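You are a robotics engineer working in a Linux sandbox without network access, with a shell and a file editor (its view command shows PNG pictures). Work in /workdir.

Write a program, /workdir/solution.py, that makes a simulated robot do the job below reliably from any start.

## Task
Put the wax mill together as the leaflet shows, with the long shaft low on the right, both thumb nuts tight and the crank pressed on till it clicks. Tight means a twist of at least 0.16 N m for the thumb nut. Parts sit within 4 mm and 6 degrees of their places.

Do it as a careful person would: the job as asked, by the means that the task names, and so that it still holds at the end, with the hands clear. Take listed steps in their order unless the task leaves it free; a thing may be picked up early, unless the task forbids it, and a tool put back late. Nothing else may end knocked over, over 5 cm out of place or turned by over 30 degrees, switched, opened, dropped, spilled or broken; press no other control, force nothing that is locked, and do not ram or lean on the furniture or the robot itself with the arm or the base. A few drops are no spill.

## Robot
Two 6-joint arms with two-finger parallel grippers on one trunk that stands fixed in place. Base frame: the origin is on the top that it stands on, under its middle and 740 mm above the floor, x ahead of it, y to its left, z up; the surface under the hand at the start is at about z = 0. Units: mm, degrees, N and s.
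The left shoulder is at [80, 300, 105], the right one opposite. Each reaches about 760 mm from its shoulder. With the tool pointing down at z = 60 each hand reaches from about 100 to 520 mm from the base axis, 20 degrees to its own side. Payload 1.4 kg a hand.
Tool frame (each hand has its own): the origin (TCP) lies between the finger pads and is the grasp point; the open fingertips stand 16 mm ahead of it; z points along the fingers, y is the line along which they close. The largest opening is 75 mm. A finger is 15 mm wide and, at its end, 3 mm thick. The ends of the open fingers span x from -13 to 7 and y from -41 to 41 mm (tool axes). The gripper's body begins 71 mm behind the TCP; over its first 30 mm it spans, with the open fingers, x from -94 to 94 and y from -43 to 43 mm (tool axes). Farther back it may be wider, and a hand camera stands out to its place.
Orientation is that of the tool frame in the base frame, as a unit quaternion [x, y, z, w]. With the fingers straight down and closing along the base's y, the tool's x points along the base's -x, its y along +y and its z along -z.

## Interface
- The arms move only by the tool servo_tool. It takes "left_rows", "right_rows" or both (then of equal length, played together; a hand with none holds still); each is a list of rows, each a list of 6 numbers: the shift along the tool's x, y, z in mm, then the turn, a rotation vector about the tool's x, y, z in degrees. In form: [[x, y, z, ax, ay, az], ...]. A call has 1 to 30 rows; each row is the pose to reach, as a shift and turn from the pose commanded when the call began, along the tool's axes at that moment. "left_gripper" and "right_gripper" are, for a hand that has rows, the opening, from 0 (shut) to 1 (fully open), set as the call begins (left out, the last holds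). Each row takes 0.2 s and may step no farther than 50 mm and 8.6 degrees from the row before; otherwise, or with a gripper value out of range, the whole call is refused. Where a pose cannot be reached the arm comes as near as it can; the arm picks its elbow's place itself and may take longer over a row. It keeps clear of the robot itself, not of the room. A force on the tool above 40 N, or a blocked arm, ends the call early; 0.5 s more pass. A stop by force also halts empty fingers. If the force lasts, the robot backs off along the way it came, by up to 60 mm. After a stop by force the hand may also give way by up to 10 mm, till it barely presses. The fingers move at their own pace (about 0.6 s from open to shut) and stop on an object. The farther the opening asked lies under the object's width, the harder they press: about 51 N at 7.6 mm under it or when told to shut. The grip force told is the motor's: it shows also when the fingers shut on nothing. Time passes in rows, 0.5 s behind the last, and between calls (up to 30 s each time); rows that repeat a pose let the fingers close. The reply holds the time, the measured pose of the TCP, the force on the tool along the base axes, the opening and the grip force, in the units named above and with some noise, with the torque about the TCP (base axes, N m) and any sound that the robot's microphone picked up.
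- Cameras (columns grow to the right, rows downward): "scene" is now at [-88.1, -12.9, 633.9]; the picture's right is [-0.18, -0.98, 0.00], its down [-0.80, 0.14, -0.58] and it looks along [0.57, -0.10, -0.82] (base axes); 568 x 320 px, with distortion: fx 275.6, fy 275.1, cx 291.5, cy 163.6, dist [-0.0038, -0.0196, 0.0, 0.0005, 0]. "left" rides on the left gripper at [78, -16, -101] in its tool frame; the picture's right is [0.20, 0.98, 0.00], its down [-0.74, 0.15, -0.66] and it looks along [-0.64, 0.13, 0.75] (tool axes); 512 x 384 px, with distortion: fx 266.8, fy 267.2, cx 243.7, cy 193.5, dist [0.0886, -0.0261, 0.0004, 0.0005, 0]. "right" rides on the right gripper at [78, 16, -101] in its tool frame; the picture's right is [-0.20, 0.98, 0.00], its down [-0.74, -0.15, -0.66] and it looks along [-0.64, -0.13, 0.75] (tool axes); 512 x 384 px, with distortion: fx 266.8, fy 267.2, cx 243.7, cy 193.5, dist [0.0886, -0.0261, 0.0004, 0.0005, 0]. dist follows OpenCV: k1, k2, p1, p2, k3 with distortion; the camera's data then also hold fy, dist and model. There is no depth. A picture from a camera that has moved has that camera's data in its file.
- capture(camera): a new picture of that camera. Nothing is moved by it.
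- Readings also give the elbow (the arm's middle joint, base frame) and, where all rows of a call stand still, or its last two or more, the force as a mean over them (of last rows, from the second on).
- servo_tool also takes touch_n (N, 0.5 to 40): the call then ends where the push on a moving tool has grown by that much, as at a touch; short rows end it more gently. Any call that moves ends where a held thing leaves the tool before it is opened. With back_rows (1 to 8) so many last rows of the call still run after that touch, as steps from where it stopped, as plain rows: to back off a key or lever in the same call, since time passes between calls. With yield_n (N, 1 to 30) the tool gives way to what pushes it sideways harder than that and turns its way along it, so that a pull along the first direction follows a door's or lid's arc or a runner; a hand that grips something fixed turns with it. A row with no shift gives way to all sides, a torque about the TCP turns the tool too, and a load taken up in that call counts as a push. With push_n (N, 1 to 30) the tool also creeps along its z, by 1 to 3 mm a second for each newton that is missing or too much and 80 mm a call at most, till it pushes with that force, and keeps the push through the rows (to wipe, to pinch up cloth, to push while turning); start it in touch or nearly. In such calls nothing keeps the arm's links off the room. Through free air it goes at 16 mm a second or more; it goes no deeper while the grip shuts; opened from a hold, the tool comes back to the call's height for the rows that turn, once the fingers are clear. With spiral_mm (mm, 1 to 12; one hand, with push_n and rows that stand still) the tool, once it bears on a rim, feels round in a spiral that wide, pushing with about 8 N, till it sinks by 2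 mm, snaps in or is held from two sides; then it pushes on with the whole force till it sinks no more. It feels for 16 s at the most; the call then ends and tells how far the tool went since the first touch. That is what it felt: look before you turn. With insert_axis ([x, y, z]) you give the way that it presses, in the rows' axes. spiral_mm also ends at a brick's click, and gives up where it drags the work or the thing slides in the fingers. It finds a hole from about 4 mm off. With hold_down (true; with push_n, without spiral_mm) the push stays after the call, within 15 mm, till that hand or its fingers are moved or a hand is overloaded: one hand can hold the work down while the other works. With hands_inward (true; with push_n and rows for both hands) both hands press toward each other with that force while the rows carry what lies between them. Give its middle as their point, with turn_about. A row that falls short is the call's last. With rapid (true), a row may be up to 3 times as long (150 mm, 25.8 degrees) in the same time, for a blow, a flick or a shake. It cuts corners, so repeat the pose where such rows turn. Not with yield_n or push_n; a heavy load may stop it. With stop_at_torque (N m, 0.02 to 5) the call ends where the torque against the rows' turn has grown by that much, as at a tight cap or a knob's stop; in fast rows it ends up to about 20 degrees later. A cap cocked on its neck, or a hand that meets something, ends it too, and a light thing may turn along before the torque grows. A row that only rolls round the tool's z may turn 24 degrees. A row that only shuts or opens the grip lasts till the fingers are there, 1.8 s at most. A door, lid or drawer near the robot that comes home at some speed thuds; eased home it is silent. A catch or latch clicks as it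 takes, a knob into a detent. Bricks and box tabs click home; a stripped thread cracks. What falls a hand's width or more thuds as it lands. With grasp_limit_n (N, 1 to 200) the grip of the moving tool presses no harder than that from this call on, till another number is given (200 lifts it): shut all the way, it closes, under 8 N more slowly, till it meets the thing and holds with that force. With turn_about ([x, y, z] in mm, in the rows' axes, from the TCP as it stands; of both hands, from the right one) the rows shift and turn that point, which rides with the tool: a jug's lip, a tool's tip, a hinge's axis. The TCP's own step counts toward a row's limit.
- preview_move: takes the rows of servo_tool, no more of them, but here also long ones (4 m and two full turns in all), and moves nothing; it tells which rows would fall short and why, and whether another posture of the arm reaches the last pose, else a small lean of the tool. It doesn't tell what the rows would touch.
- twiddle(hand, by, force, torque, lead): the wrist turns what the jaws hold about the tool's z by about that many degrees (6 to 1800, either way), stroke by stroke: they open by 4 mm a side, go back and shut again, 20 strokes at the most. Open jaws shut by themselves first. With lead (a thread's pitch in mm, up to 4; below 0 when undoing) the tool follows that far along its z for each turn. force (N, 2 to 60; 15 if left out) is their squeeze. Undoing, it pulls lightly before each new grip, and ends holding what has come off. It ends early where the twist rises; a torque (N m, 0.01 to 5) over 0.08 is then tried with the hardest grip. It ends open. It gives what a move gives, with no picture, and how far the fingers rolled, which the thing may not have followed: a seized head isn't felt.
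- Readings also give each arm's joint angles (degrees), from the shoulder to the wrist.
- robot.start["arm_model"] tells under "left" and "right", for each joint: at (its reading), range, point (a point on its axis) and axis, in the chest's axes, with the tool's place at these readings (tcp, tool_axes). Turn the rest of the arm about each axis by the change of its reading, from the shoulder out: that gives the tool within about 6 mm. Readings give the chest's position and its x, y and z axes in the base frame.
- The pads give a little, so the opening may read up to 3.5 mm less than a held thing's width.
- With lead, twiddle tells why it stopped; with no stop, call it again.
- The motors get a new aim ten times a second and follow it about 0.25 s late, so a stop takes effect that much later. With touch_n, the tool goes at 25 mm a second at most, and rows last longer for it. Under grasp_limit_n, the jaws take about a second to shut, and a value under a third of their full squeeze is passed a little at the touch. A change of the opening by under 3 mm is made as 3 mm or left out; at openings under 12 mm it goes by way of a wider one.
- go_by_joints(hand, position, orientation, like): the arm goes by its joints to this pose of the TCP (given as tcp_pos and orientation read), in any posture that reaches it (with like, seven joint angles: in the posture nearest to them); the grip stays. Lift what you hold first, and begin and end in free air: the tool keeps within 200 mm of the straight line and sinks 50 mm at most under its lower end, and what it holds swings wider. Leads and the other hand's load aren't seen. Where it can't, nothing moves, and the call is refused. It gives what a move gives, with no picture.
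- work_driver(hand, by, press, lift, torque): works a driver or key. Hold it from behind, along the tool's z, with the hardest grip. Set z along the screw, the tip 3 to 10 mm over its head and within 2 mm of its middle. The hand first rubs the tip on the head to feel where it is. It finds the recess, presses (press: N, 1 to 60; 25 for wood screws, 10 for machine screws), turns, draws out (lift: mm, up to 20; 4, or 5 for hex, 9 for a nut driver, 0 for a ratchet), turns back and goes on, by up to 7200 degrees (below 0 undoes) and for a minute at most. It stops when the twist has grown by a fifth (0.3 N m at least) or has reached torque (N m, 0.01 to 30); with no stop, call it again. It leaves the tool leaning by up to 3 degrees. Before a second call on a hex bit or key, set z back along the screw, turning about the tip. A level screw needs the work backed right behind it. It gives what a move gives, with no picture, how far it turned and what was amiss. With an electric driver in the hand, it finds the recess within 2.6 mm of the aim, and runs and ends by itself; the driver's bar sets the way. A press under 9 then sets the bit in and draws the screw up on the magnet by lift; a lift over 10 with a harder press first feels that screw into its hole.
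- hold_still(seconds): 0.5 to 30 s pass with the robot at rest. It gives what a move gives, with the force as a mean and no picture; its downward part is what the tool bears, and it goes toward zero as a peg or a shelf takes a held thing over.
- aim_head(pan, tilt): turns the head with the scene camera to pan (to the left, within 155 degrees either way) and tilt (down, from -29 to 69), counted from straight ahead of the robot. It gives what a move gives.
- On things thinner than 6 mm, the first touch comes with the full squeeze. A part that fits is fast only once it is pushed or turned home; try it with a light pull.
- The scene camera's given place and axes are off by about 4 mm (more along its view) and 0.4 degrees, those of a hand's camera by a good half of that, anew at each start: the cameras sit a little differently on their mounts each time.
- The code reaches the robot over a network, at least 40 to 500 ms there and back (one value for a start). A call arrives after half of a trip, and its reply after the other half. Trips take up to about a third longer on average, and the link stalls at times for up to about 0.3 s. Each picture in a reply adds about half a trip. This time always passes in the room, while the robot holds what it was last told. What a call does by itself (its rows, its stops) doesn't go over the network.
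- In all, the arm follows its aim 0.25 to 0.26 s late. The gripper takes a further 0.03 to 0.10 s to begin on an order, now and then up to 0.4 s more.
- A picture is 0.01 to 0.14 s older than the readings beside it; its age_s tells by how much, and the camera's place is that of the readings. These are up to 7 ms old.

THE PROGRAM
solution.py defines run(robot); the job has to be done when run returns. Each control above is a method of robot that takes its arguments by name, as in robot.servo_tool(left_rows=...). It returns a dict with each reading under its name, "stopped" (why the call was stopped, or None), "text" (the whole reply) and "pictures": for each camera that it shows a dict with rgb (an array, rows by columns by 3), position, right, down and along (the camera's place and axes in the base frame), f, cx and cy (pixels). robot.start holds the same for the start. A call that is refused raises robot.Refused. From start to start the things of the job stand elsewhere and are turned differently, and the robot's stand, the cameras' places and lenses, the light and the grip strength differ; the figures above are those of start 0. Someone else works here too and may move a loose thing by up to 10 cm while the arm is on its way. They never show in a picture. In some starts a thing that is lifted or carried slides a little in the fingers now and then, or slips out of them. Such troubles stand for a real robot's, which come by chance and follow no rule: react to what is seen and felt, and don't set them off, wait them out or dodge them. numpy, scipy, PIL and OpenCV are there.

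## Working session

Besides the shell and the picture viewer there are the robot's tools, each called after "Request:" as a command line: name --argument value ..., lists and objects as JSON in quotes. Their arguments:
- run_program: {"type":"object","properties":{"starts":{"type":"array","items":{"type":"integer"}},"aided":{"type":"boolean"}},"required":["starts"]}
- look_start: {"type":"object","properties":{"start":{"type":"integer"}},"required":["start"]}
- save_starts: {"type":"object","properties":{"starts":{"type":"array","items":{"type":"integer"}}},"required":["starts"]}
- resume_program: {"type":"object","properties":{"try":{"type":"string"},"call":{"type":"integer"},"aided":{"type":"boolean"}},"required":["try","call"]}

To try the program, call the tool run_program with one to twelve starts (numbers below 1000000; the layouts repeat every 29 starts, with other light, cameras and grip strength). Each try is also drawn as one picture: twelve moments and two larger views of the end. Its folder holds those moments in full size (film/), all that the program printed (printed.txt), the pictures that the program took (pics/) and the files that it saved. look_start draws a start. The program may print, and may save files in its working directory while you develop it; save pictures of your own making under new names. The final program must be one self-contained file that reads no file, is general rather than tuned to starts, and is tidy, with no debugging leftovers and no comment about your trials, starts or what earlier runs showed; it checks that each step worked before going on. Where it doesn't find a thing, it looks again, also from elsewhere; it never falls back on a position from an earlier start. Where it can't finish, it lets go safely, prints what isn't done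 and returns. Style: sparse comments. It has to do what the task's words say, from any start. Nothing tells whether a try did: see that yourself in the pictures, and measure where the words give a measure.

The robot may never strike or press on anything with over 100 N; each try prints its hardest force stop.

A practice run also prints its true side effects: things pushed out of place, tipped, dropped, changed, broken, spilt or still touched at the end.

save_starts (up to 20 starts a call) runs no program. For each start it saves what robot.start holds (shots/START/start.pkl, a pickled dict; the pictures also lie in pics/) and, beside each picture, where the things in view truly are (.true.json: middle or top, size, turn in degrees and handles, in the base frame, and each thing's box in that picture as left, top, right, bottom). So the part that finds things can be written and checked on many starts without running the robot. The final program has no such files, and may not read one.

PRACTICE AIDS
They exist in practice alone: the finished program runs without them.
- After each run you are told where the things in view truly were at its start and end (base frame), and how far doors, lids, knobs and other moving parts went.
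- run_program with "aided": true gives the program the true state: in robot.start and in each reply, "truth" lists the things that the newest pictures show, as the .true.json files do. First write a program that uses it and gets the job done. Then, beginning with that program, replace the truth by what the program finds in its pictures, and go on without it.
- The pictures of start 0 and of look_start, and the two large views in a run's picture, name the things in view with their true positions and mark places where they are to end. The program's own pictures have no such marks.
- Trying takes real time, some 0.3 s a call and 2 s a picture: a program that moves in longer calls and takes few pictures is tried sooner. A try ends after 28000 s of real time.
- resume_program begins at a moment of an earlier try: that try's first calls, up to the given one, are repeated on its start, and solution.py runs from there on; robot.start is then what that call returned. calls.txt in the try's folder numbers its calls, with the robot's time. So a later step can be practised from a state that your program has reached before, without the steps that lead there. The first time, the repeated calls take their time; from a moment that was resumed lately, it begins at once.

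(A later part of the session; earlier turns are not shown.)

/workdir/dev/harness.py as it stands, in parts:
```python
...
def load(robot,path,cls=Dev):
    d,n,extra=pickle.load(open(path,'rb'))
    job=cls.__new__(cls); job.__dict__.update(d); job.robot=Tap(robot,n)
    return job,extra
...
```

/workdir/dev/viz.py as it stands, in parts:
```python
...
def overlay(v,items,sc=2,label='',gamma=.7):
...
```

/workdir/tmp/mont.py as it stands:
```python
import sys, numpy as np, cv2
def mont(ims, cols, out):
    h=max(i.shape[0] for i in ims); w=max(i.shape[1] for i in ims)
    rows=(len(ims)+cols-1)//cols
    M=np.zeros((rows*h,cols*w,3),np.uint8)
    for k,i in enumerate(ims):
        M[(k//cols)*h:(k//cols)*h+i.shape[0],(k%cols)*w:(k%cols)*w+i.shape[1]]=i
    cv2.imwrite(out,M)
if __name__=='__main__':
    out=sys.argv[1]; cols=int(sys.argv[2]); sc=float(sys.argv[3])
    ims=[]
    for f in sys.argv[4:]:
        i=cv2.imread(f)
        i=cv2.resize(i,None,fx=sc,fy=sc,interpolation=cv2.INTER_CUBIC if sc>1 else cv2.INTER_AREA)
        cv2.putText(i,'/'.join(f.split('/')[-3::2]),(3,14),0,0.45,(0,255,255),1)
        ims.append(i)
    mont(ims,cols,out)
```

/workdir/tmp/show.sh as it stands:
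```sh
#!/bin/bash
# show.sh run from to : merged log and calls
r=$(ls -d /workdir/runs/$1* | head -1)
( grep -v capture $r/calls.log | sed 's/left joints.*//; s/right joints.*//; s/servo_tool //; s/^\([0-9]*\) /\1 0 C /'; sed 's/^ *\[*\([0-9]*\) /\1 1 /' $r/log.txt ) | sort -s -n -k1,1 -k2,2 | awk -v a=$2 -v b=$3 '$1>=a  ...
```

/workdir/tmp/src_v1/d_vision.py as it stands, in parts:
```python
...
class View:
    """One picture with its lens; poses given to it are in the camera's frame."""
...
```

View /workdir/tmp/a.png

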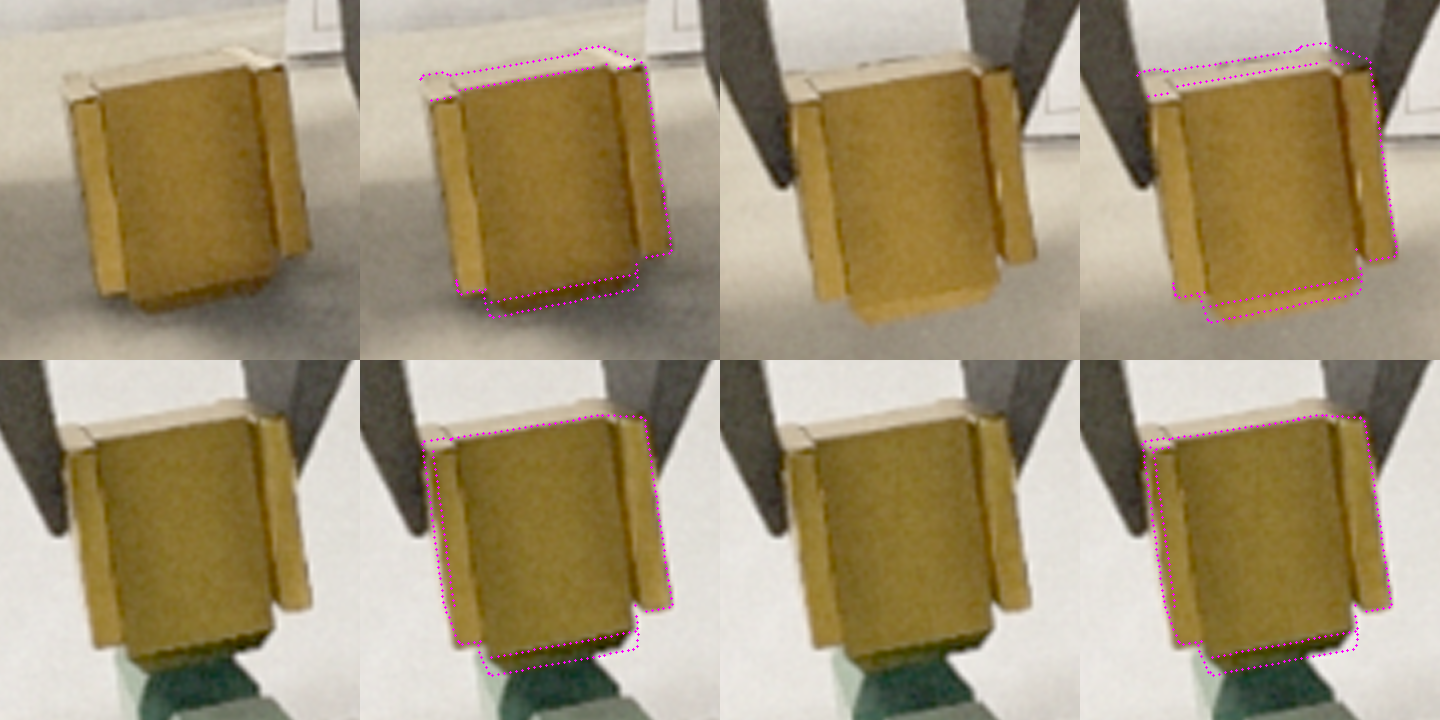

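```bash
cd /workdir; for r in 4 5 10 14; do echo == $r; grep "STEP\|TROUBLE\|GAVE" runs/015_start$r/log.txt | sed "s/\['fit', /[/" | cut -c1-110 | awk '/STEP/{printf "%s %s%s ",$1,$4,$5; next}{print}' | head -5; echo; done; tmp/show.sh 015_start5 22 52 " [lrs] [a-z]* sh" | cut -c1-150
```

```text
== 4
[17 ('trough',1) [39 66s] TROUBLE the trough could not be lined up ['bring', 'bring', 'align']
[72 112s] TROUBLE no place to look from ['bed', 'look_from_afar', 'vantage']
[75 118s] TROUBLE no place to look from ['bed', 'look_from_afar', 'vantage']
[75 118s] TROUBLE no place to look from ['bed', 'look_from_afar', 'vantage']
[75 118s] TROUBLE no place to look from ['bed', 'look_from_afar', 'vantage']

== 5
[17 ('trough',1) [43 88s] TROUBLE no place to look from ['bed', 'look_from_afar', 'vantage']
[43 88s] TROUBLE no place to look from ['bed', 'look_from_afar', 'vantage']
[46 95s] TROUBLE no place to look from ['bed', 'look_from_afar', 'vantage']
[46 95s] TROUBLE no place to look from ['bed', 'look_from_afar', 'vantage']
[46 95s] TROUBLE no place to look from ['bed', 'look_from_afar', 'vantage']

== 10
[22 ('trough',1) [75 110s] TROUBLE the trough did not go in ['set_in', 'insert', 'insert']
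[106 151s] TROUBLE no place to look from ['bed', 'look_from_afar', 'vantage']
[123 178s] TROUBLE no place to look from ['bed', 'look_from_afar', 'vantage']
[123 178s] TROUBLE no place to look from ['bed', 'look_from_afar', 'vantage']
[123 178s] TROUBLE no place to look from ['bed', 'look_from_afar', 'vantage']

== 14
[17 ('long',1) [45 ('short',1) [73 ('block',1) [113 ('block',-1) [135 ('bridge',1) [181 264s] TROUBLE the bridge could not be lined up ['set_in', 'insert', 'insert', 'align']
[182 265s] TROUBLE no grasp was found for the bridge ['plan', 'plan']
[182 265s] TROUBLE no grasp was found for the bridge ['plan', 'plan']
[182 265s] TROUBLE no grasp was found for the bridge ['plan', 'plan']
[182 265s] TROUBLE no grasp was found for the bridge ['plan', 'plan']

23  C 55.0 left_rows=1 | [510.1, 240.6, 45.1] F[2.6, 0.0, 0.5] M[-0.01, 0.02, -0.01] o27.4 g0
24  C 56.3 left_rows=1 grasp_limit_n=200 left_gripper=0.0 | [509.7, 240.1, 45.0] F[-1.1, 0.5, 0.6] M[-0.04, -0.05, 0.02] o2.6 g51
25  C 57.7 left_rows=2 | [508.7, 240.3, 72.8] F[-0.4, -0.5, -2.8] M[-0.04, -0.05, 0.0] o2.6 g51
26  58s] held trough at [157.3 218.3 28.2] miss [ 0.1 0.5 -69.8] TRUE [158. 220. 51.] yaw 20.0 tilt 1 err [-0.3 -2. -0.1]
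26  58s] plan trough left w 3 pad [-27.5 5. 35. ] z [-0.0, -0.41, -0.91] final c1.6
27  C 66.7 left_rows=30 | [169.4, 66.0, 123.2] F[-0.6, 2.4, -3.2] M[-0.02, 0.04, -0.09] o2.6 g51
28  C 68.2 left_rows=3 | [178.8, 59.9, 67.1] F[0.3, -1.4, -0.4] M[0.09, 0.11, -0.02] o2.6 g52
29  68s] held trough at [-133.4 5. 21.5] miss [ 3.8 -8.3 -0.1] TRUE [-136. 4. 44.] yaw -90.0 tilt 9 err [-0.7 -0.2 0.4]
30  C 70.2 left_rows=1 | [178.3, 58.1, 72.5] F[0.8, -1.4, -0.8] M[0.03, 0.07, 0.01] o2.6 g52
31  70s] held trough at [-134.4 0.2 26.9] miss [ 0.3 -8.1 -0.1] TRUE [-137. 0. 50.] yaw -90.0 tilt 8 err [-0.6 0.5 -0.1]
32  C 74.4 left_rows=12 | [313.2, 58.9, 74.6] F[-2.0, 1.2, -1.3] M[0.02, 0.05, 0.04] o2.6 g51
33  74s] held trough at [-0.1 0.2 30.7] miss [-0.3 -8.2 0.3] TRUE [-3. 0. 54.] yaw -90.0 tilt 8 err [-0.3 0.3 -0.5]
34  C 76.4 left_rows=1 | [313.2, 57.9, 72.3] F[-2.7, 2.4, -2.1] M[-0.03, 0.03, 0.02] o2.6 g51
35  76s] held trough at [ 0.1 -0.5 28.1] miss [-0.1 -8. 0.1] TRUE [-3. 0. 51.] yaw -90.0 tilt 8 err [-0.1 -0.4 -0.1]
35  76s] CHECKPOINT at_trough1
36  C 78.5 left_rows=2 | [312.5, 58.0, 64.9] F[-0.4, 1.3, 0.2] M[0.06, 0.07, 0.02] o2.6 g52
37  C 79.8 left_rows=2 | [312.7, 58.2, 59.7] F[2.0, -0.1, 7.4] M[0.18, 0.17, 0.01] o2.6 g51
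38  C 81.8 left_rows=5 | [315.3, 56.3, 59.5] F[-4.3, 3.6, 3.5] M[0.04, -0.01, 0.06] o2.6 g51
39  82s] held trough at [ 3.1 -2.6 16.6] miss [-0.5 -9. 0.1] TRUE [ 0. -2. 39.] yaw -90.0 tilt 9 err [-0.5 -0.4 0.3]
40  C 83.8 left_rows=1 | [316.2, 55.5, 60.6] F[2.1, -2.7, 1.4] M[0.21, 0.05, 0.03] o2.6 g51
41  C 85.1 left_rows=1 left_gripper=0.36 | [316.3, 55.0, 60.0] F[-1.1, 0.3, 0.0] M[-0.01, 0.01, 0.0] o26.5 g0
42  C 88.1 left_rows=10 | [191.1, 54.8, 87.3] F[0.4, -0.9, -1.6] M[-0.05, -0.02, 0.02] o26.5 g0
43  88s] check trough True [-0.7 -5.4 -0.2 1.1 0.3 2.7] TRUE [-1. -3. 35.] yaw -90.0 tilt 0 err [ 0.5 -2.8 -0.2]
43  88s] TROUBLE no place to look from ['fit', 'bed', 'look_from_afar', 'vantage']
43  88s] TROUBLE no place to look from ['fit', 'bed', 'look_from_afar', 'vantage']
44  C 93.8 left_rows=17 | [275.1, 355.1, 326.2] F[-0.6, -1.5, -3.1] M[0.04, -0.07, -0.1] o26.5 g0
45  C 95.3 aim_head pan=-12 tilt=50
46  95s] add bridge [ 452.5 -221.3] 0 up [-0. 0. 1.] True
46  95s] add board [472.4 105.7] 159 up [-0. -0. 1.] True
46  95s] add crank [ 329.1 -228.3] 1 up [-0. -0. 1.] True
46  95s] add block [353.1 -87.6] 42 up [0. 0. 1.] True
46  95s] add block [ 177.6 -143. ] 132 up [-0. -0. 1.] True
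46  95s] add nut [ 245.6 -364.5] 0 up [ 0. -0. 1.] True
46  95s] add nut [ 179.2 -276.3] 0 up [0. 0. 1.] True
46  95s] TROUBLE no place to look from ['fit', 'bed', 'look_from_afar', 'vantage']
46  95s] TROUBLE no place to look from ['fit', 'bed', 'look_from_afar', 'vantage']
46  95s] TROUBLE no place to look from ['fit', 'bed', 'look_from_afar', 'vantage']
47  C 99.0 aim_head pan=-12 tilt=50
48  99s] add bridge [ 453.6 -222.2] 179 up [ 0. -0. 1.] True
48  99s] add board [471.7 105.5] 159 up [0. 0. 1.] True
48  99s] add crank [ 329.1 -228.8] 2 up [-0. 0. 1.] True
48  99s] add block [353.2 -87.7] 31 up [ 0. -0. 1.] True
48  99s] add block [ 177.6 -142.9] 133 up [-0. -0. 1.] True
48  99s] add nut [ 245.6 -364.9] 0 up [ 0. -0. 1.] True
48  99s] add nut [ 179. -276.5] 0 up [0. 0. 1.] True
48  99s] TROUBLE no place to look from ['fit', 'bed', 'look_from_afar', 'vantage']
48  99s] TROUBLE no place to look from ['fit', 'bed', 'look_from_afar', 'vantage']
48  99s] TROUBLE no place to look from ['fit', 'bed', 'look_from_afar', 'vantage']
48  99s] GAVE UP ('trough', 1)
48  99s] CHECKPOINT end
48  99s] end
```

```bash
cd /workdir; tmp/show.sh 015_start4 26 40 " [lrs] f[a-z]* sh" | cut -c1-140; echo; tmp/show.sh 015_start10 32 52 " [lrs] [a-z]* sh" | cut -c1-140; echo; tmp/show.sh 015_start18 26 42 " [lrs] f[a-z]* sh" | cut -c1-140
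```

```text
26  l trough sh0.77 len1410 d[-0.1 -0.3 0.4 -0.1 -0. 0.1] sd[0.2 0.2 0.2 0.1 0.2 0.1]
26  50s] held trough at [157.1 295.6 25.8] miss [ 0.1 0.4 60.9] TRUE [158. 297. 48.] yaw -29.0 tilt 1 err [ 3.2 -3.5 0.6]
26  50s] plan trough left w 3 pad [-27.4 4.7 36.2] z [-0.0, -0.42, -0.91] final c1.6
27  C 57.8 left_rows=25 | [187.9, -29.9, 67.2] F[-1.8, 5.7, 5.2] M[-0.32, -0.01, -0.05] o2.6 g50
28  l trough sh0.72 len1386 d[-0.2 -2.5 0.7 -4. 0. -0.1] sd[0.2 0.2 0.2 0.1 0.2 0.2]
28  58s] held trough at [-133.7 -7. 30.5] miss [-4.4 -8.7 -0.6] TRUE [-137. -6. 52.] yaw -91.0 tilt 10 err [-0.2 2.7 1.4]
29  C 59.2 left_rows=1 | [188.5, -30.2, 68.0] F[-2.0, 4.6, 6.3] M[-0.52, -0.07, -0.08] o2.6 g51
30  l trough sh0.70 len1380 d[ 0.1 -2.1 0.3 -2.9 -0. 0. ] sd[0.2 0.2 0.2 0.1 0.2 0.1]
30  59s] held trough at [-133.7 -7.1 29.9] miss [-3.6 -8. -0.2] TRUE [-137. -6. 52.] yaw -90.0 tilt 9 err [0.1 2.3 0.8]
31  C 60.5 left_rows=1 | [187.1, -26.8, 67.7] F[-1.4, 4.5, 5.2] M[-0.49, -0.09, -0.05] o2.6 g51
32  l trough sh0.74 len1368 d[ 0.1 -2.4 0.5 -3.5 -0.2 -0. ] sd[0.2 0.2 0.3 0.1 0.2 0.2]
32  60s] held trough at [-135.1 -3.8 29. ] miss [-4.1 -8.4 -0.1] TRUE [-139. -3. 51.] yaw -90.0 tilt 9 err [0.6 2.8 0.9]
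33  C 61.9 left_rows=1 | [187.2, -24.7, 66.7] F[-0.8, 4.3, 2.6] M[-0.43, -0.04, -0.1] o2.6 g51
34  l trough sh0.75 len1320 d[-0.1 -4.6 1. -6.6 0. -0.1] sd[0.2 0.2 0.3 0.2 0.2 0.2]
34  62s] held trough at [-135.2 -3.2 27. ] miss [-6.3 -8.2 -0.5] TRUE [-138. -1. 49.] yaw -91.0 tilt 10 err [-0.3 2.3 0.8]
35  C 63.3 left_rows=1 | [187.9, -24.8, 69.2] F[-0.6, 3.8, 3.7] M[-0.43, -0.04, -0.09] o2.8 g51
36  l trough sh0.74 len1290 d[ 0. -4.3 0.9 -6. 0. 0.1] sd[0.2 0.2 0.3 0.2 0.3 0.2]
36  63s] held trough at [-134.6 -3. 27.2] miss [-5.8 -7.9 -0.2] TRUE [-138. -1. 49.] yaw -91.0 tilt 10 err [0.4 2.4 1.1]
37  C 64.7 left_rows=1 | [188.0, -25.6, 72.6] F[-0.9, 4.0, 6.4] M[-0.61, -0.11, -0.05] o2.8 g51
38  l trough sh0.74 len1266 d[ 0.1 -3.1 0.4 -4.4 -0.1 0.1] sd[0.3 0.2 0.3 0.2 0.3 0.2]
38  65s] held trough at [-135. -3.7 28.9] miss [-4.6 -8.4 -0.2] TRUE [-139. -2. 51.] yaw -90.0 tilt 10 err [0.7 2.2 0.8]
39  C 66.1 left_rows=1 | [187.6, -24.0, 73.1] F[-1.4, 2.6, 4.9] M[-0.5, -0.05, -0.02] o2.8 g51
39  66s] TROUBLE the trough could not be lined up ['fit', 'bring', 'bring', 'align']
39  66s] plan trough left w 3 pad [-27.3 6.9 35.9] z [-0.01, 0.04, -1.0] hop [165. 35.]
40  C 68.1 left_rows=6 | [131.2, 60.3, 79.6] F[1.8, -3.6, -0.1] M[0.04, 0.04, -0.03] o2.5 g50

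32  C 70.7 left_rows=12 | [318.4, 61.7, 74.4] F[0.4, -1.1, -1.7] M[0.07, 0.06, -0.01] o2.5 g52
33  71s] held trough at [ 1.3 -0.6 27. ] miss [ 0.1 -4.1 0.1] TRUE [ 0. 1. 44.] yaw 90.0 tilt 6 err [-0.3 -1.7 5.9]
34  C 72.2 left_rows=1 | [317.1, 63.0, 73.4] F[2.6, -1.3, -1.2] M[0.04, 0.03, -0.02] o2.5 g52
35  72s] held trough at [-0.2 0.6 25.8] miss [ 0.1 -3.9 0.1] TRUE [-1. 2. 43.] yaw 90.0 tilt 6 err [-0.8 -1.4 5.7]
35  72s] CHECKPOINT at_trough1
36  C 73.8 left_rows=2 | [318.0, 60.1, 68.4] F[1.9, -0.8, 5.3] M[-0.23, 0.04, -0.02] o2.5 g52
37  C 75.0 left_rows=2 | [317.2, 60.1, 64.7] F[1.0, 0.2, 12.7] M[0.07, 0.09, 0.02] o2.5 g52
38  C 76.8 left_rows=5 | [317.1, 60.1, 64.3] F[-4.3, 4.4, 13.1] M[-0.22, -0.03, -0.04] o2.5 g52
39  77s] held trough at [ 1.3 -3.1 19.1] miss [-1.3 -4.6 0.3] TRUE [ 0. -2. 37.] yaw 90.0 tilt 5 err [-0.5 -0.6 5.1]
40  C 78.6 left_rows=3 | [315.1, 61.3, 72.1] F[-1.4, 1.4, -3.0] M[0.0, 0.0, -0.01] o2.5 g52
41  79s] held trough at [-1.5 -1. 25.1] miss [-0.5 -4. 0.2] TRUE [-2. 0. 43.] yaw 90.0 tilt 4 err [-1.1 -0.8 5.1]
42  C 80.1 left_rows=1 | [316.5, 61.8, 73.7] F[2.2, -0.6, -1.4] M[-0.03, -0.03, 0.09] o2.5 g52
43  80s] held trough at [-0.3 -0.4 26.4] miss [ 0. -4. -0.2] TRUE [-1. 0. 44.] yaw 90.0 tilt 4 err [-0.9 -0.4 5.4]
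44  C 81.7 left_rows=2 | [317.3, 61.3, 66.7] F[1.0, 0.5, 4.7] M[-0.14, 0.06, 0.01] o2.5 g52
45  C 82.9 left_rows=2 | [317.3, 61.0, 64.4] F[-0.6, -0.8, 15.7] M[0.1, 0.12, 0.0] o2.5 g52
46  C 84.6 left_rows=5 | [317.0, 60.7, 63.9] F[-4.8, 4.9, 16.8] M[-0.14, 0.1, -0.05] o2.5 g52
47  85s] held trough at [ 1.1 -2.4 18.7] miss [-0.8 -4.7 -0.2] TRUE [ 0. -2. 37.] yaw 90.0 tilt 4 err [-0.7 -0.1 4.6]
48  C 86.6 left_rows=3 | [316.1, 62.9, 71.3] F[-2.3, 2.1, -3.1] M[-0.06, 0.03, -0.06] o2.5 g52
49  87s] held trough at [-0.6 1.1 24.2] miss [ 0.2 -3.8 -0.1] TRUE [-2. 1. 42.] yaw 90.0 tilt 4 err [-0.1 0. 5.2]
50  C 88.1 left_rows=1 | [316.1, 62.5, 73.0] F[-2.0, 2.3, -2.5] M[0.0, 0.02, 0.01] o2.5 g52
51  88s] held trough at [-0.7 0.8 25.6] miss [ 0.3 -3.8 -0.3] TRUE [-2. 1. 44.] yaw 90.0 tilt 4 err [-0.2 -0.3 4.6]
52  C 89.5 left_rows=1 | [315.9, 62.8, 72.7] F[1.2, -1.4, -0.9] M[0.02, 0.06, -0.01] o2.5 g53

26  C 58.3 left_rows=30 | [188.0, 30.3, 143.6] F[1.6, -1.5, 0.0] M[0.1, 0.0, -0.07] o2.6 g50
27  C 59.8 left_rows=4 | [239.8, 60.2, 73.2] F[-1.9, 2.7, -2.9] M[-0.03, -0.04, -0.06] o2.6 g50
28  l trough sh0.72 len1326 d[-0.1 -0.2 0.1 -0.2 0.1 -0. ] sd[0.1 0.2 0.2 0.1 0.2 0.1]
28  60s] held trough at [-132.1 0.9 21.4] miss [ 0.7 -4.3 -0.3] TRUE [-134. 0. 45.] yaw 90.0 tilt 4 err [ 0.2 0.4 -0.6]
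29  C 61.1 left_rows=1 | [238.9, 60.1, 77.0] F[-0.1, -1.2, -2.6] M[0.01, -0.1, -0.01] o2.6 g50
30  l trough sh0.71 len1338 d[-0. 0. 0.1 0. 0. 0. ] sd[0.1 0.2 0.2 0.1 0.2 0.1]
30  61s] held trough at [-132.7 0.3 25.4] miss [ 0.2 -4.3 0.3] TRUE [-135. 0. 48.] yaw 90.0 tilt 4 err [0.7 0. 0.4]
31  C 62.4 left_rows=1 | [236.4, 60.1, 78.1] F[2.3, -3.0, -1.0] M[0.06, -0.01, 0.0] o2.6 g50
32  l trough sh0.69 len1326 d[-0. 0. 0. 0. 0.1 0. ] sd[0.1 0.2 0.2 0.1 0.2 0.1]
32  62s] held trough at [-135.5 -0.1 26.6] miss [-0.4 -4.2 -0.2] TRUE [-137. 0. 50.] yaw 90.0 tilt 4 err [-0.1 -0.1 -0.4]
33  C 65.9 left_rows=12 | [370.4, 61.1, 77.7] F[-2.7, 1.7, -2.6] M[0.0, -0.05, 0.04] o2.6 g50
34  l trough sh0.68 len96 d[ 0.1 -0.1 0.1 -0.1 -0.1 0. ] sd[0.3 0.4 0.3 0.3 0.3 0.2]
34  66s] held trough at [-2.6 -1. 27.8] miss [ 0.1 -3.6 0.3] TRUE [-4. -1. 51.] yaw 90.0 tilt 4 err [ 0. 0. -0.3]
35  C 67.2 left_rows=1 | [372.3, 63.0, 75.7] F[-0.7, 0.2, 0.0] M[0.01, 0.0, -0.01] o2.6 g50
36  l trough sh0.80 len108 d[-0.7 0.8 -0.6 1.2 1.2 -0.8] sd[1.1 1.5 1. 1.5 0.9 1.3]
36  67s] held trough at [ 0. 0.2 25.3] miss [-1.1 -5. -0.8] TRUE [-2. 1. 49.] yaw 90.0 tilt 4 err [ 0. -0.4 -0.8]
37  C 68.4 left_rows=1 | [373.7, 61.9, 76.8] F[-3.4, 1.9, -2.5] M[0.0, -0.02, 0.02] o2.6 g50
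38  l trough sh0.43 len234 d[ 0.5 -1.1 11.2 -12.6 -1.7 3. ] sd[1.2 5.7 1.2 0.8 0.7 1. ]
38  68s] held trough at [ 0.1 1.2 37.7] miss [12.3 -2.5 3.1] TRUE [-1. 0. 50.] yaw 90.0 tilt 3 err [ 0.4 -3.7 10.1]
39  C 70.0 left_rows=2 | [376.9, 61.7, 70.8] F[-2.5, -12.0, 19.3] M[3.27, 0.39, 0.48] o2.9 g50
40  l trough sh0.73 len262 d[ -1.4 -12.8 1.9 -11.4 1.3 0.6] sd[1.4 5.3 0.1 0.1 0.5 1.8]
40  70s] held trough at [ 4.3 5. 38. ] miss [11.1 -6.4 2.3] TRUE [ 2. -2. 47.] yaw 88.0 tilt 6 err [-0.1 2.5 13.4]
41  C 71.5 left_rows=2 | [379.1, 58.7, 73.4] F[-2.5, -6.4, 10.2] M[1.36, -0.32, 0.18] o2.6 g50 stopped in row 2 (left hand): the force on th
41  72s] TROUBLE the left arm was stopped: stopped in row 2 (left hand): the force on the tool passed its limit at 63 N (the readings are fr
42  C 74.1 left_rows=10 | [236.0, 65.8, 75.8] F[-1.7, 3.1, -3.0] M[-0.03, -0.07, -0.04] o2.6 g50
42  74s] plan trough left w 3 pad [-27. -6.8 18.4] z [0.03, 0.67, -0.74] hop [ 165. -175.]
```

```bash
cd /workdir; cat > tmp/ovs.py <<'E'
# ovs.py cols scale run:n ...
from viz import *
import glob
cols=int(sys.argv[1]); sc=float(sys.argv[2]); ims=[]
for a in sys.argv[3:]:
    run,ns=a.split(':')
    for n in ns.split(','):
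        d=pickle.load(open(glob.glob('/workdir/runs/%s/ov/%04d.pkl'%(run if '_' in run else '015_start'+run,int(n)))[0],'rb')); v=View(d['pic'])
        it=[(SHAPES[k],T) for k,T in d['items']]
        ims.append(overlay(v,[(s,T,[o for o in it if o[1] is not T]) for s,T in it],sc,run[-2:]+':'+n+d['label'][:60]))
mont(ims,cols,'/workdir/tmp/a.png')
E
./py tmp/ovs.py 3 1 4:28,36 10:27,31,35 18:36; grep " trough sh\|held trough" runs/015_start10/log.txt | head -14 | cut -c1-140
```

```text
    4 s trough sh0.77 len106 d[ 0.7  0.2 -0.6 -0.  -0.  -1.2] sd[2.1 1.8 2.5 0.3 0.3 1.5]
    24 l trough sh0.58 len1192 d[ 0.3 -1.3 -0.2  0.1  0.   0.5] sd[0.2 0.3 0.4 0.2 0.2 0.2]
    26 l trough sh0.55 len1434 d[ 0.4  0.1 -0.1  0.  -0.   0.1] sd[0.2 0.2 0.2 0.1 0.2 0.2]
    29 l trough sh0.60 len1290 d[ 0.   0.1 -0.   0.1  0.1  0.2] sd[0.3 0.2 0.3 0.2 0.2 0.2]
[29 59s] held trough at [114.2 107.6  27.2] miss [  0.3   0.4 -24.9] TRUE [115. 107.  50.] yaw 65.0 tilt 0 err [-1.5  1.3  0.1]
    31 l trough sh0.66 len1284 d[-0.   0.   0.   0.   0.  -0.1] sd[0.2 0.2 0.2 0.1 0.2 0.2]
[31 67s] held trough at [-136.    -0.1   26.3] miss [ 1.  -3.5 -0.4] TRUE [-137.    0.   49.] yaw 89.0 tilt 4 err [-0.4 -1.4  0.3]
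[33 71s] held trough at [ 1.3 -0.6 27. ] miss [ 0.1 -4.1  0.1] TRUE [ 0.  1. 44.] yaw 90.0 tilt 6 err [-0.3 -1.7  5.9]
[35 72s] held trough at [-0.2  0.6 25.8] miss [ 0.1 -3.9  0.1] TRUE [-1.  2. 43.] yaw 90.0 tilt 6 err [-0.8 -1.4  5.7]
[39 77s] held trough at [ 1.3 -3.1 19.1] miss [-1.3 -4.6  0.3] TRUE [ 0. -2. 37.] yaw 90.0 tilt 5 err [-0.5 -0.6  5.1]
[41 79s] held trough at [-1.5 -1.  25.1] miss [-0.5 -4.   0.2] TRUE [-2.  0. 43.] yaw 90.0 tilt 4 err [-1.1 -0.8  5.1]
[43 80s] held trough at [-0.3 -0.4 26.4] miss [ 0.  -4.  -0.2] TRUE [-1.  0. 44.] yaw 90.0 tilt 4 err [-0.9 -0.4  5.4]
[47 85s] held trough at [ 1.1 -2.4 18.7] miss [-0.8 -4.7 -0.2] TRUE [ 0. -2. 37.] yaw 90.0 tilt 4 err [-0.7 -0.1  4.6]
[49 87s] held trough at [-0.6  1.1 24.2] miss [ 0.2 -3.8 -0.1] TRUE [-2.  1. 42.] yaw 90.0 tilt 4 err [-0.1  0.   5.2]Traceback (most recent call last):
  File "/workdir/tmp/ovs.py", line 8, in <module>
    d=pickle.load(open(glob.glob('/workdir/runs/%s/ov/%04d.pkl'%(run if '_' in run else '015_start'+run,int(n)))[0],'rb')); v=View(d['pic'])
                       ~~~~~~~~~~~~~~~~~~~~~~~~~~~~~~~~~~~~~~~~~~~~~~~~~~~~~~~~~~~~~~~~~~~~~~~~~~~~~~~~~~~~~~~~~^^^
IndexError: list index out of range
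```

View /workdir/tmp/a.png

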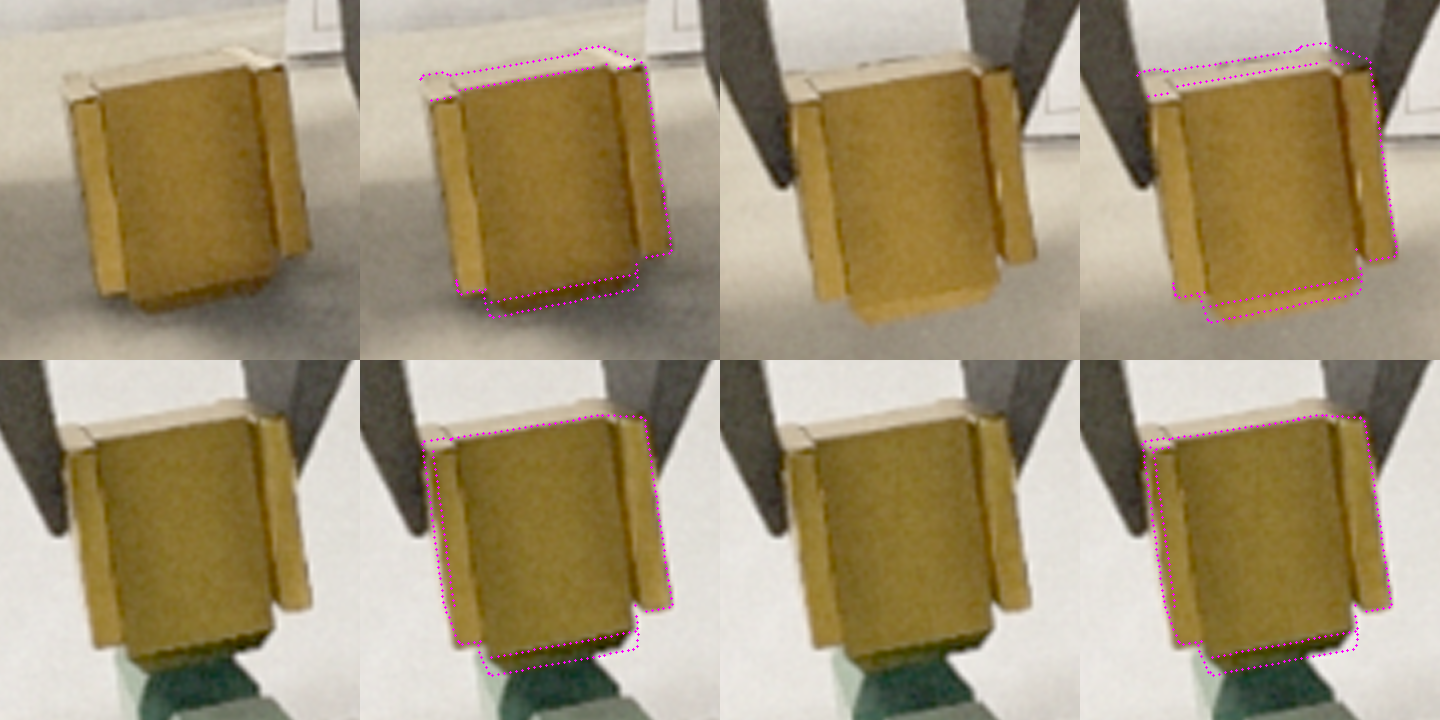

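```bash
cd /workdir; ./py tmp/ovs.py 3 1 4:28,36 10:31,33,39 18:36
```

```text
(no output)
```

View /workdir/tmp/a.png

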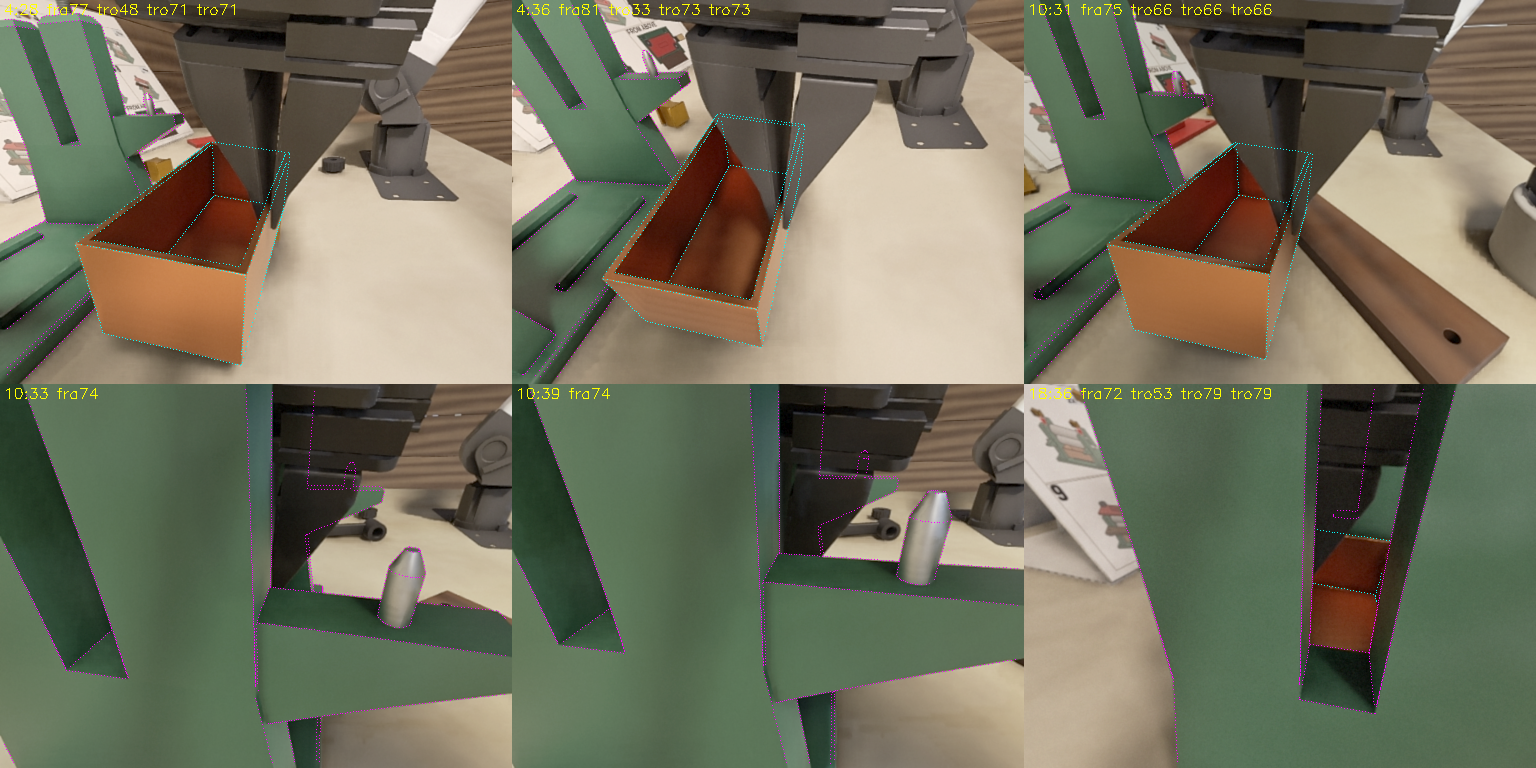

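```bash
cd /workdir; grep " add " runs/015_start4/log.txt | head -12 | cut -c1-70; tmp/show.sh 015_start14 145 170 " [lrs] f[a-z]* sh" | cut -c1-140 | grep -v " [lr] bridge sh"; echo; tmp/show.sh 015_start11 188 212 " [lrs] f[a-z]* sh" | cut -c1-140| grep -v " [lr] bridge sh"
```

```text
[4 7s] add frame [353.9 -47.4] 0 up [-0.  0.  1.] True
[4 7s] add trough [512.9 250.6] 61 up [0. 0. 1.] True
[4 7s] add bridge [ 373.5 -523.4] 132 up [-0.  0.  1.] True
[4 7s] add board [531.2 -34.7] 175 up [-0.  0.  1.] True
[4 7s] add rack [318.4 243.3] 0 up [0. 0. 1.] True
[4 7s] add crank [ 283.1 -314.5] 3 up [-0. -0.  1.] True
[4 7s] add block [ 383.7 -250.3] 72 up [-0.  0.  1.] True
[4 7s] add block [ 207.8 -107.1] 105 up [ 0. -0.  1.] True
[4 7s] add nut [ 145.2 -291.2] 0 up [-0. -0.  1.] True
[4 7s] add nut [ 178.4 -422.9] 0 up [ 0. -0.  1.] True
[75 118s] add bridge [ 369.5 -528.9] 131 up [0. 0. 1.] True
[75 118s] add board [532.8 -43. ] -6 up [-0.  0.  1.] True
145  C 217.1 right_rows=28 | [341.7, 111.2, 242.5] F[-4.7, -5.4, -7.7] M[0.05, 0.05, 0.03] o13.8 g50
146  217s] held bridge at [ -1.3 -4.1 199.5] miss [-2. 0.3 -0.3] TRUE [ -4. -5. 212.] yaw -90.0 tilt 3 err [2.9 1.3 1.3]
147  C 218.4 right_rows=1 | [343.8, 114.2, 246.6] F[-0.3, 1.0, -3.6] M[0.03, -0.03, 0.03] o13.8 g50
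148  218s] held bridge at [ 1.1 0.1 202.9] miss [-0.1 -0.1 0.2] TRUE [ -3. 1. 215.] yaw -89.0 tilt 1 err [ 4.3 -1.1 1.8]
149  C 219.9 right_rows=2 | [343.1, 114.4, 235.6] F[3.4, 3.3, 0.8] M[-0.04, -0.02, 0.01] o13.8 g50
150  220s] held bridge at [ 0.1 0.1 191.5] miss [0. 0. 0.] TRUE [ -3. 1. 204.] yaw -89.0 tilt 1 err [ 3.3 -1.1 1.4]
151  C 221.3 right_rows=1 | [343.4, 114.3, 234.7] F[2.4, 2.6, -0.6] M[0.01, -0.03, -0.04] o13.8 g50
152  221s] held bridge at [ 0.3 0. 190.6] miss [0.2 0.1 0.1] TRUE [ -3. 1. 203.] yaw -89.0 tilt 1 err [ 3.5 -1.2 1.4]
152  221s] CHECKPOINT at_bridge1
153  C 223.0 right_rows=3 | [344.3, 115.9, 232.2] F[0.7, 1.8, 4.1] M[-0.34, 0.06, -0.05] o13.8 g50
154  C 224.5 right_rows=4 | [344.4, 122.1, 230.7] F[-3.7, -5.0, 5.2] M[-0.35, 0.14, -0.04] o13.8 g50
155  224s] held bridge at [ 1.8 8. 185.5] miss [ 0. -0.9 0.4] TRUE [ 1. 7. 201.] yaw -89.0 tilt 1 err [ 1. 0.7 -1.6]
156  C 226.7 right_rows=5 | [343.9, 115.5, 235.0] F[-0.7, 1.3, -3.0] M[0.03, -0.08, -0.03] o13.8 g50
157  227s] held bridge at [ 1. 1.6 189.9] miss [ 0.2 -0.1 0.1] TRUE [ -2. 3. 203.] yaw -89.0 tilt 1 err [ 3.1 -1.6 0.8]
158  C 228.0 right_rows=1 | [342.1, 113.2, 235.5] F[0.6, 1.6, -3.4] M[0.04, -0.09, 0.01] o13.8 g50
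159  228s] held bridge at [ -1. -0.7 190.5] miss [ 0.1 0.2 -0.2] TRUE [ -4. 0. 204.] yaw -90.0 tilt 1 err [ 3.2 -0.9 0.3]
160  C 229.3 right_rows=1 | [342.4, 114.0, 238.2] F[-1.7, -1.8, -5.0] M[0.05, -0.05, 0.02] o13.8 g50
161  229s] held bridge at [ -0.6 0.1 193.3] miss [ 0.1 0.1 -0.2] TRUE [ -4. 1. 207.] yaw -90.0 tilt 1 err [ 3.6 -1. 0.1]
162  C 230.7 right_rows=1 | [342.5, 113.9, 235.3] F[-0.8, -0.9, -3.1] M[0.0, -0.01, -0.05] o13.8 g50
163  231s] held bridge at [ -0.4 -0.2 190.4] miss [-0.2 -0.2 0.4] TRUE [ -3. 0. 204.] yaw -89.0 tilt 1 err [ 2.8 -0.3 0.3]
164  C 232.2 right_rows=2 | [344.3, 116.4, 232.2] F[2.9, 2.1, 6.0] M[-0.36, 0.11, -0.06] o13.8 g51
165  C 233.6 right_rows=4 | [344.5, 121.9, 230.4] F[0.1, -1.3, 9.6] M[-0.28, 0.15, -0.06] o13.8 g50
166  C 250.5 right_rows=1 push_n=8 spiral_mm=4 insert_axis=[0.8 0. 0.6] | [346.0, 119.5, 229.0] F[1.7, -1.2, 11.4] M[0.01, 0.12, 0.21] o13.8
167  C 251.8 right_rows=3 | [346.2, 121.3, 227.3] F[-1.2, -5.2, 17.1] M[-0.29, 0.24, -0.03] o13.8 g50
168  252s] held bridge at [ 4.8 7.4 181.8] miss [-1.6 -3.8 2.4] TRUE [ 5. 9. 202.] yaw -88.0 tilt 4 err [-0.8 -1.5 -6.4]
169  C 254.0 right_rows=4 | [345.5, 113.0, 229.8] F[-3.1, -1.0, 0.3] M[0.27, -0.13, 0.02] o13.8 g50
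170  254s] held bridge at [ 2.3 -3.6 191.1] miss [-0.8 0.7 0.8] TRUE [ 1. 2. 201.] yaw -90.0 tilt 1 err [ 1.6 -5.6 3.9]

188  339s] held bridge at [ -3.2 -5.7 199.4] miss [-1.1 0.2 -0.1] TRUE [ -4. -5. 214.] yaw -90.0 tilt 1 err [ 1.6 -0.5 -0.8]
189  C 340.8 right_rows=1 | [299.7, 101.4, 243.4] F[-4.4, -4.8, -7.3] M[0.06, -0.06, 0.02] o13.7 g57
190  341s] held bridge at [ 1.4 -0.5 205. ] miss [-0.3 -0.3 0.1] TRUE [ 0. 1. 220.] yaw -90.0 tilt 1 err [ 2. -1.5 -1.2]
191  C 343.0 right_rows=2 | [298.4, 102.3, 227.5] F[4.4, 5.7, 1.8] M[-0.05, 0.01, 0.04] o13.7 g57
192  343s] held bridge at [ -1.7 -0.3 189.4] miss [-0.2 0.3 -0.1] TRUE [ -1. 1. 202.] yaw -90.0 tilt 1 err [ 0. -1.3 1.2]
193  C 345.0 right_rows=1 | [299.7, 103.2, 229.7] F[-4.7, -6.4, -7.5] M[0.05, -0.05, 0.03] o13.7 g57
194  345s] held bridge at [ -0.7 0.7 192.1] miss [-0. 0.1 0.1] TRUE [ 0. 3. 206.] yaw -90.0 tilt 0 err [-0. -2.4 -0. ]
195  C 347.0 right_rows=1 | [300.5, 102.5, 229.1] F[0.2, 0.4, -2.2] M[-0.06, -0.02, -0.01] o13.7 g57
196  347s] held bridge at [ -0.1 -0.2 191.9] miss [-0. 0.2 -0. ] TRUE [ 0. 3. 205.] yaw -90.0 tilt 0 err [ 0.6 -3.3 0.7]
197  C 349.0 right_rows=1 | [300.6, 102.8, 226.0] F[2.7, 3.5, 0.5] M[-0.14, 0.05, -0.03] o13.7 g57
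198  349s] held bridge at [ -0.1 -0.1 188.8] miss [-0. 0.1 0.1] TRUE [ 0. 3. 201.] yaw -90.0 tilt 0 err [ 0.5 -3.1 1.7]
199  C 351.1 right_rows=1 | [301.1, 102.7, 228.8] F[-0.8, -2.3, -5.3] M[0.02, -0.02, 0.0] o13.7 g57
200  351s] held bridge at [ 0.4 -0.1 191.9] miss [ 0.2 -0. 0. ] TRUE [ 1. 3. 205.] yaw -90.0 tilt 0 err [ 0. -3.2 0.8]
200  351s] CHECKPOINT at_bridge1
201  C 353.5 right_rows=3 | [300.9, 104.2, 225.3] F[2.7, 2.9, 6.9] M[-0.47, 0.16, -0.02] o13.7 g57
202  C 355.2 right_rows=4 | [302.4, 112.2, 222.9] F[-0.2, -2.3, 11.2] M[-0.32, 0.17, -0.04] o13.7 g57
203  355s] held bridge at [ 3.7 10.6 187.7] miss [-0.5 -0.4 0.4] TRUE [ 4. 11. 201.] yaw -90.0 tilt 1 err [ 0.2 -0.3 0.6]
204  C 357.9 right_rows=4 | [301.0, 103.4, 227.0] F[2.6, 3.2, -0.7] M[0.01, -0.03, -0.06] o13.7 g57
205  358s] held bridge at [ 2.3 2. 191.9] miss [-0.2 -0.6 0.2] TRUE [ 1. 4. 202.] yaw -90.0 tilt 1 err [ 1.8 -1.9 3.8]
206  C 359.9 right_rows=1 | [299.4, 101.6, 226.0] F[1.5, 2.7, -0.5] M[-0.03, -0.04, -0.03] o13.7 g57
207  360s] held bridge at [ 0.6 0.3 190.9] miss [-0.1 -0.3 -0.2] TRUE [ -1. 2. 202.] yaw -90.0 tilt 1 err [ 2.2 -1.7 2.8]
208  C 362.1 right_rows=2 | [299.0, 102.8, 224.5] F[1.1, 1.0, 6.1] M[-0.39, 0.13, 0.03] o13.7 g56
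209  C 370.2 right_rows=1 push_n=8 spiral_mm=4 insert_axis=[0.7 0. 0.7] | [301.4, 100.8, 217.6] F[1.0, 1.2, 1.0] M[-0.01, 0.01, 0.02] o13.7 
210  C 371.7 right_rows=3 | [300.1, 102.0, 215.3] F[-0.7, -3.2, 12.2] M[-0.3, 0.28, 0.0] o13.7 g57
211  372s] held bridge at [ 1.4 -2.3 174.1] miss [-10.2 -0.8 1.7] TRUE [ 2. 1. 195.] yaw -88.0 tilt 6 err [-0.2 -0.9 -7.3]
212  C 374.0 right_rows=2 | [300.0, 102.3, 216.4] F[-0.4, -2.2, 3.8] M[-0.03, 0.16, 0.05] o13.7 g57
```

```bash
cd /workdir; ls; ls src dev tmp | head -100; wc -l src/*.py; cat solution.py
```

```text
dev
pics
py
runs
shots
solution.py
src
start0
tmp
dev:
__pycache__
bot.py
dims.py
exp1.py
exp2.py
fake.py
harness.py
kfit.py
kin.py
layout.py
par.py
viz.py

src:
__pycache__
a_geom.py
b_shape.py
c_parts.py
d_vision.py
e_arm.py
f_world.py
g_motion.py
h_plan.py
i_find.py
j_hands.py
k_job.py

tmp:
__pycache__
a.png
b.png
bun.py
cams.pkl
crop.py
cstat.py
dry
dry.py
dry2.py
dryall.sh
fk.py
frame.pkl
hm.py
log.pkl
m.py
mont.py
o1.txt
o2.txt
ov.py
ovs.py
pairs.pkl
parts.pkl
rect.py
show.sh
sr.py
src_v1
t.py
t10.py
t2.py
t3.py
t4.py
t5.py
t6.py
t7.py
t8.py
t9.py
tri.py
z.py
  101 src/a_geom.py
  100 src/b_shape.py
  139 src/c_parts.py
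  202 src/d_vision.py
   53 src/e_arm.py
  213 src/f_world.py
  184 src/g_motion.py
  269 src/h_plan.py
  208 src/i_find.py
  202 src/j_hands.py
  305 src/k_job.py
 1976 total
import sys; sys.path[:0]=['/workdir/dev']
from exp2 import go
def run(robot): go(robot)
```

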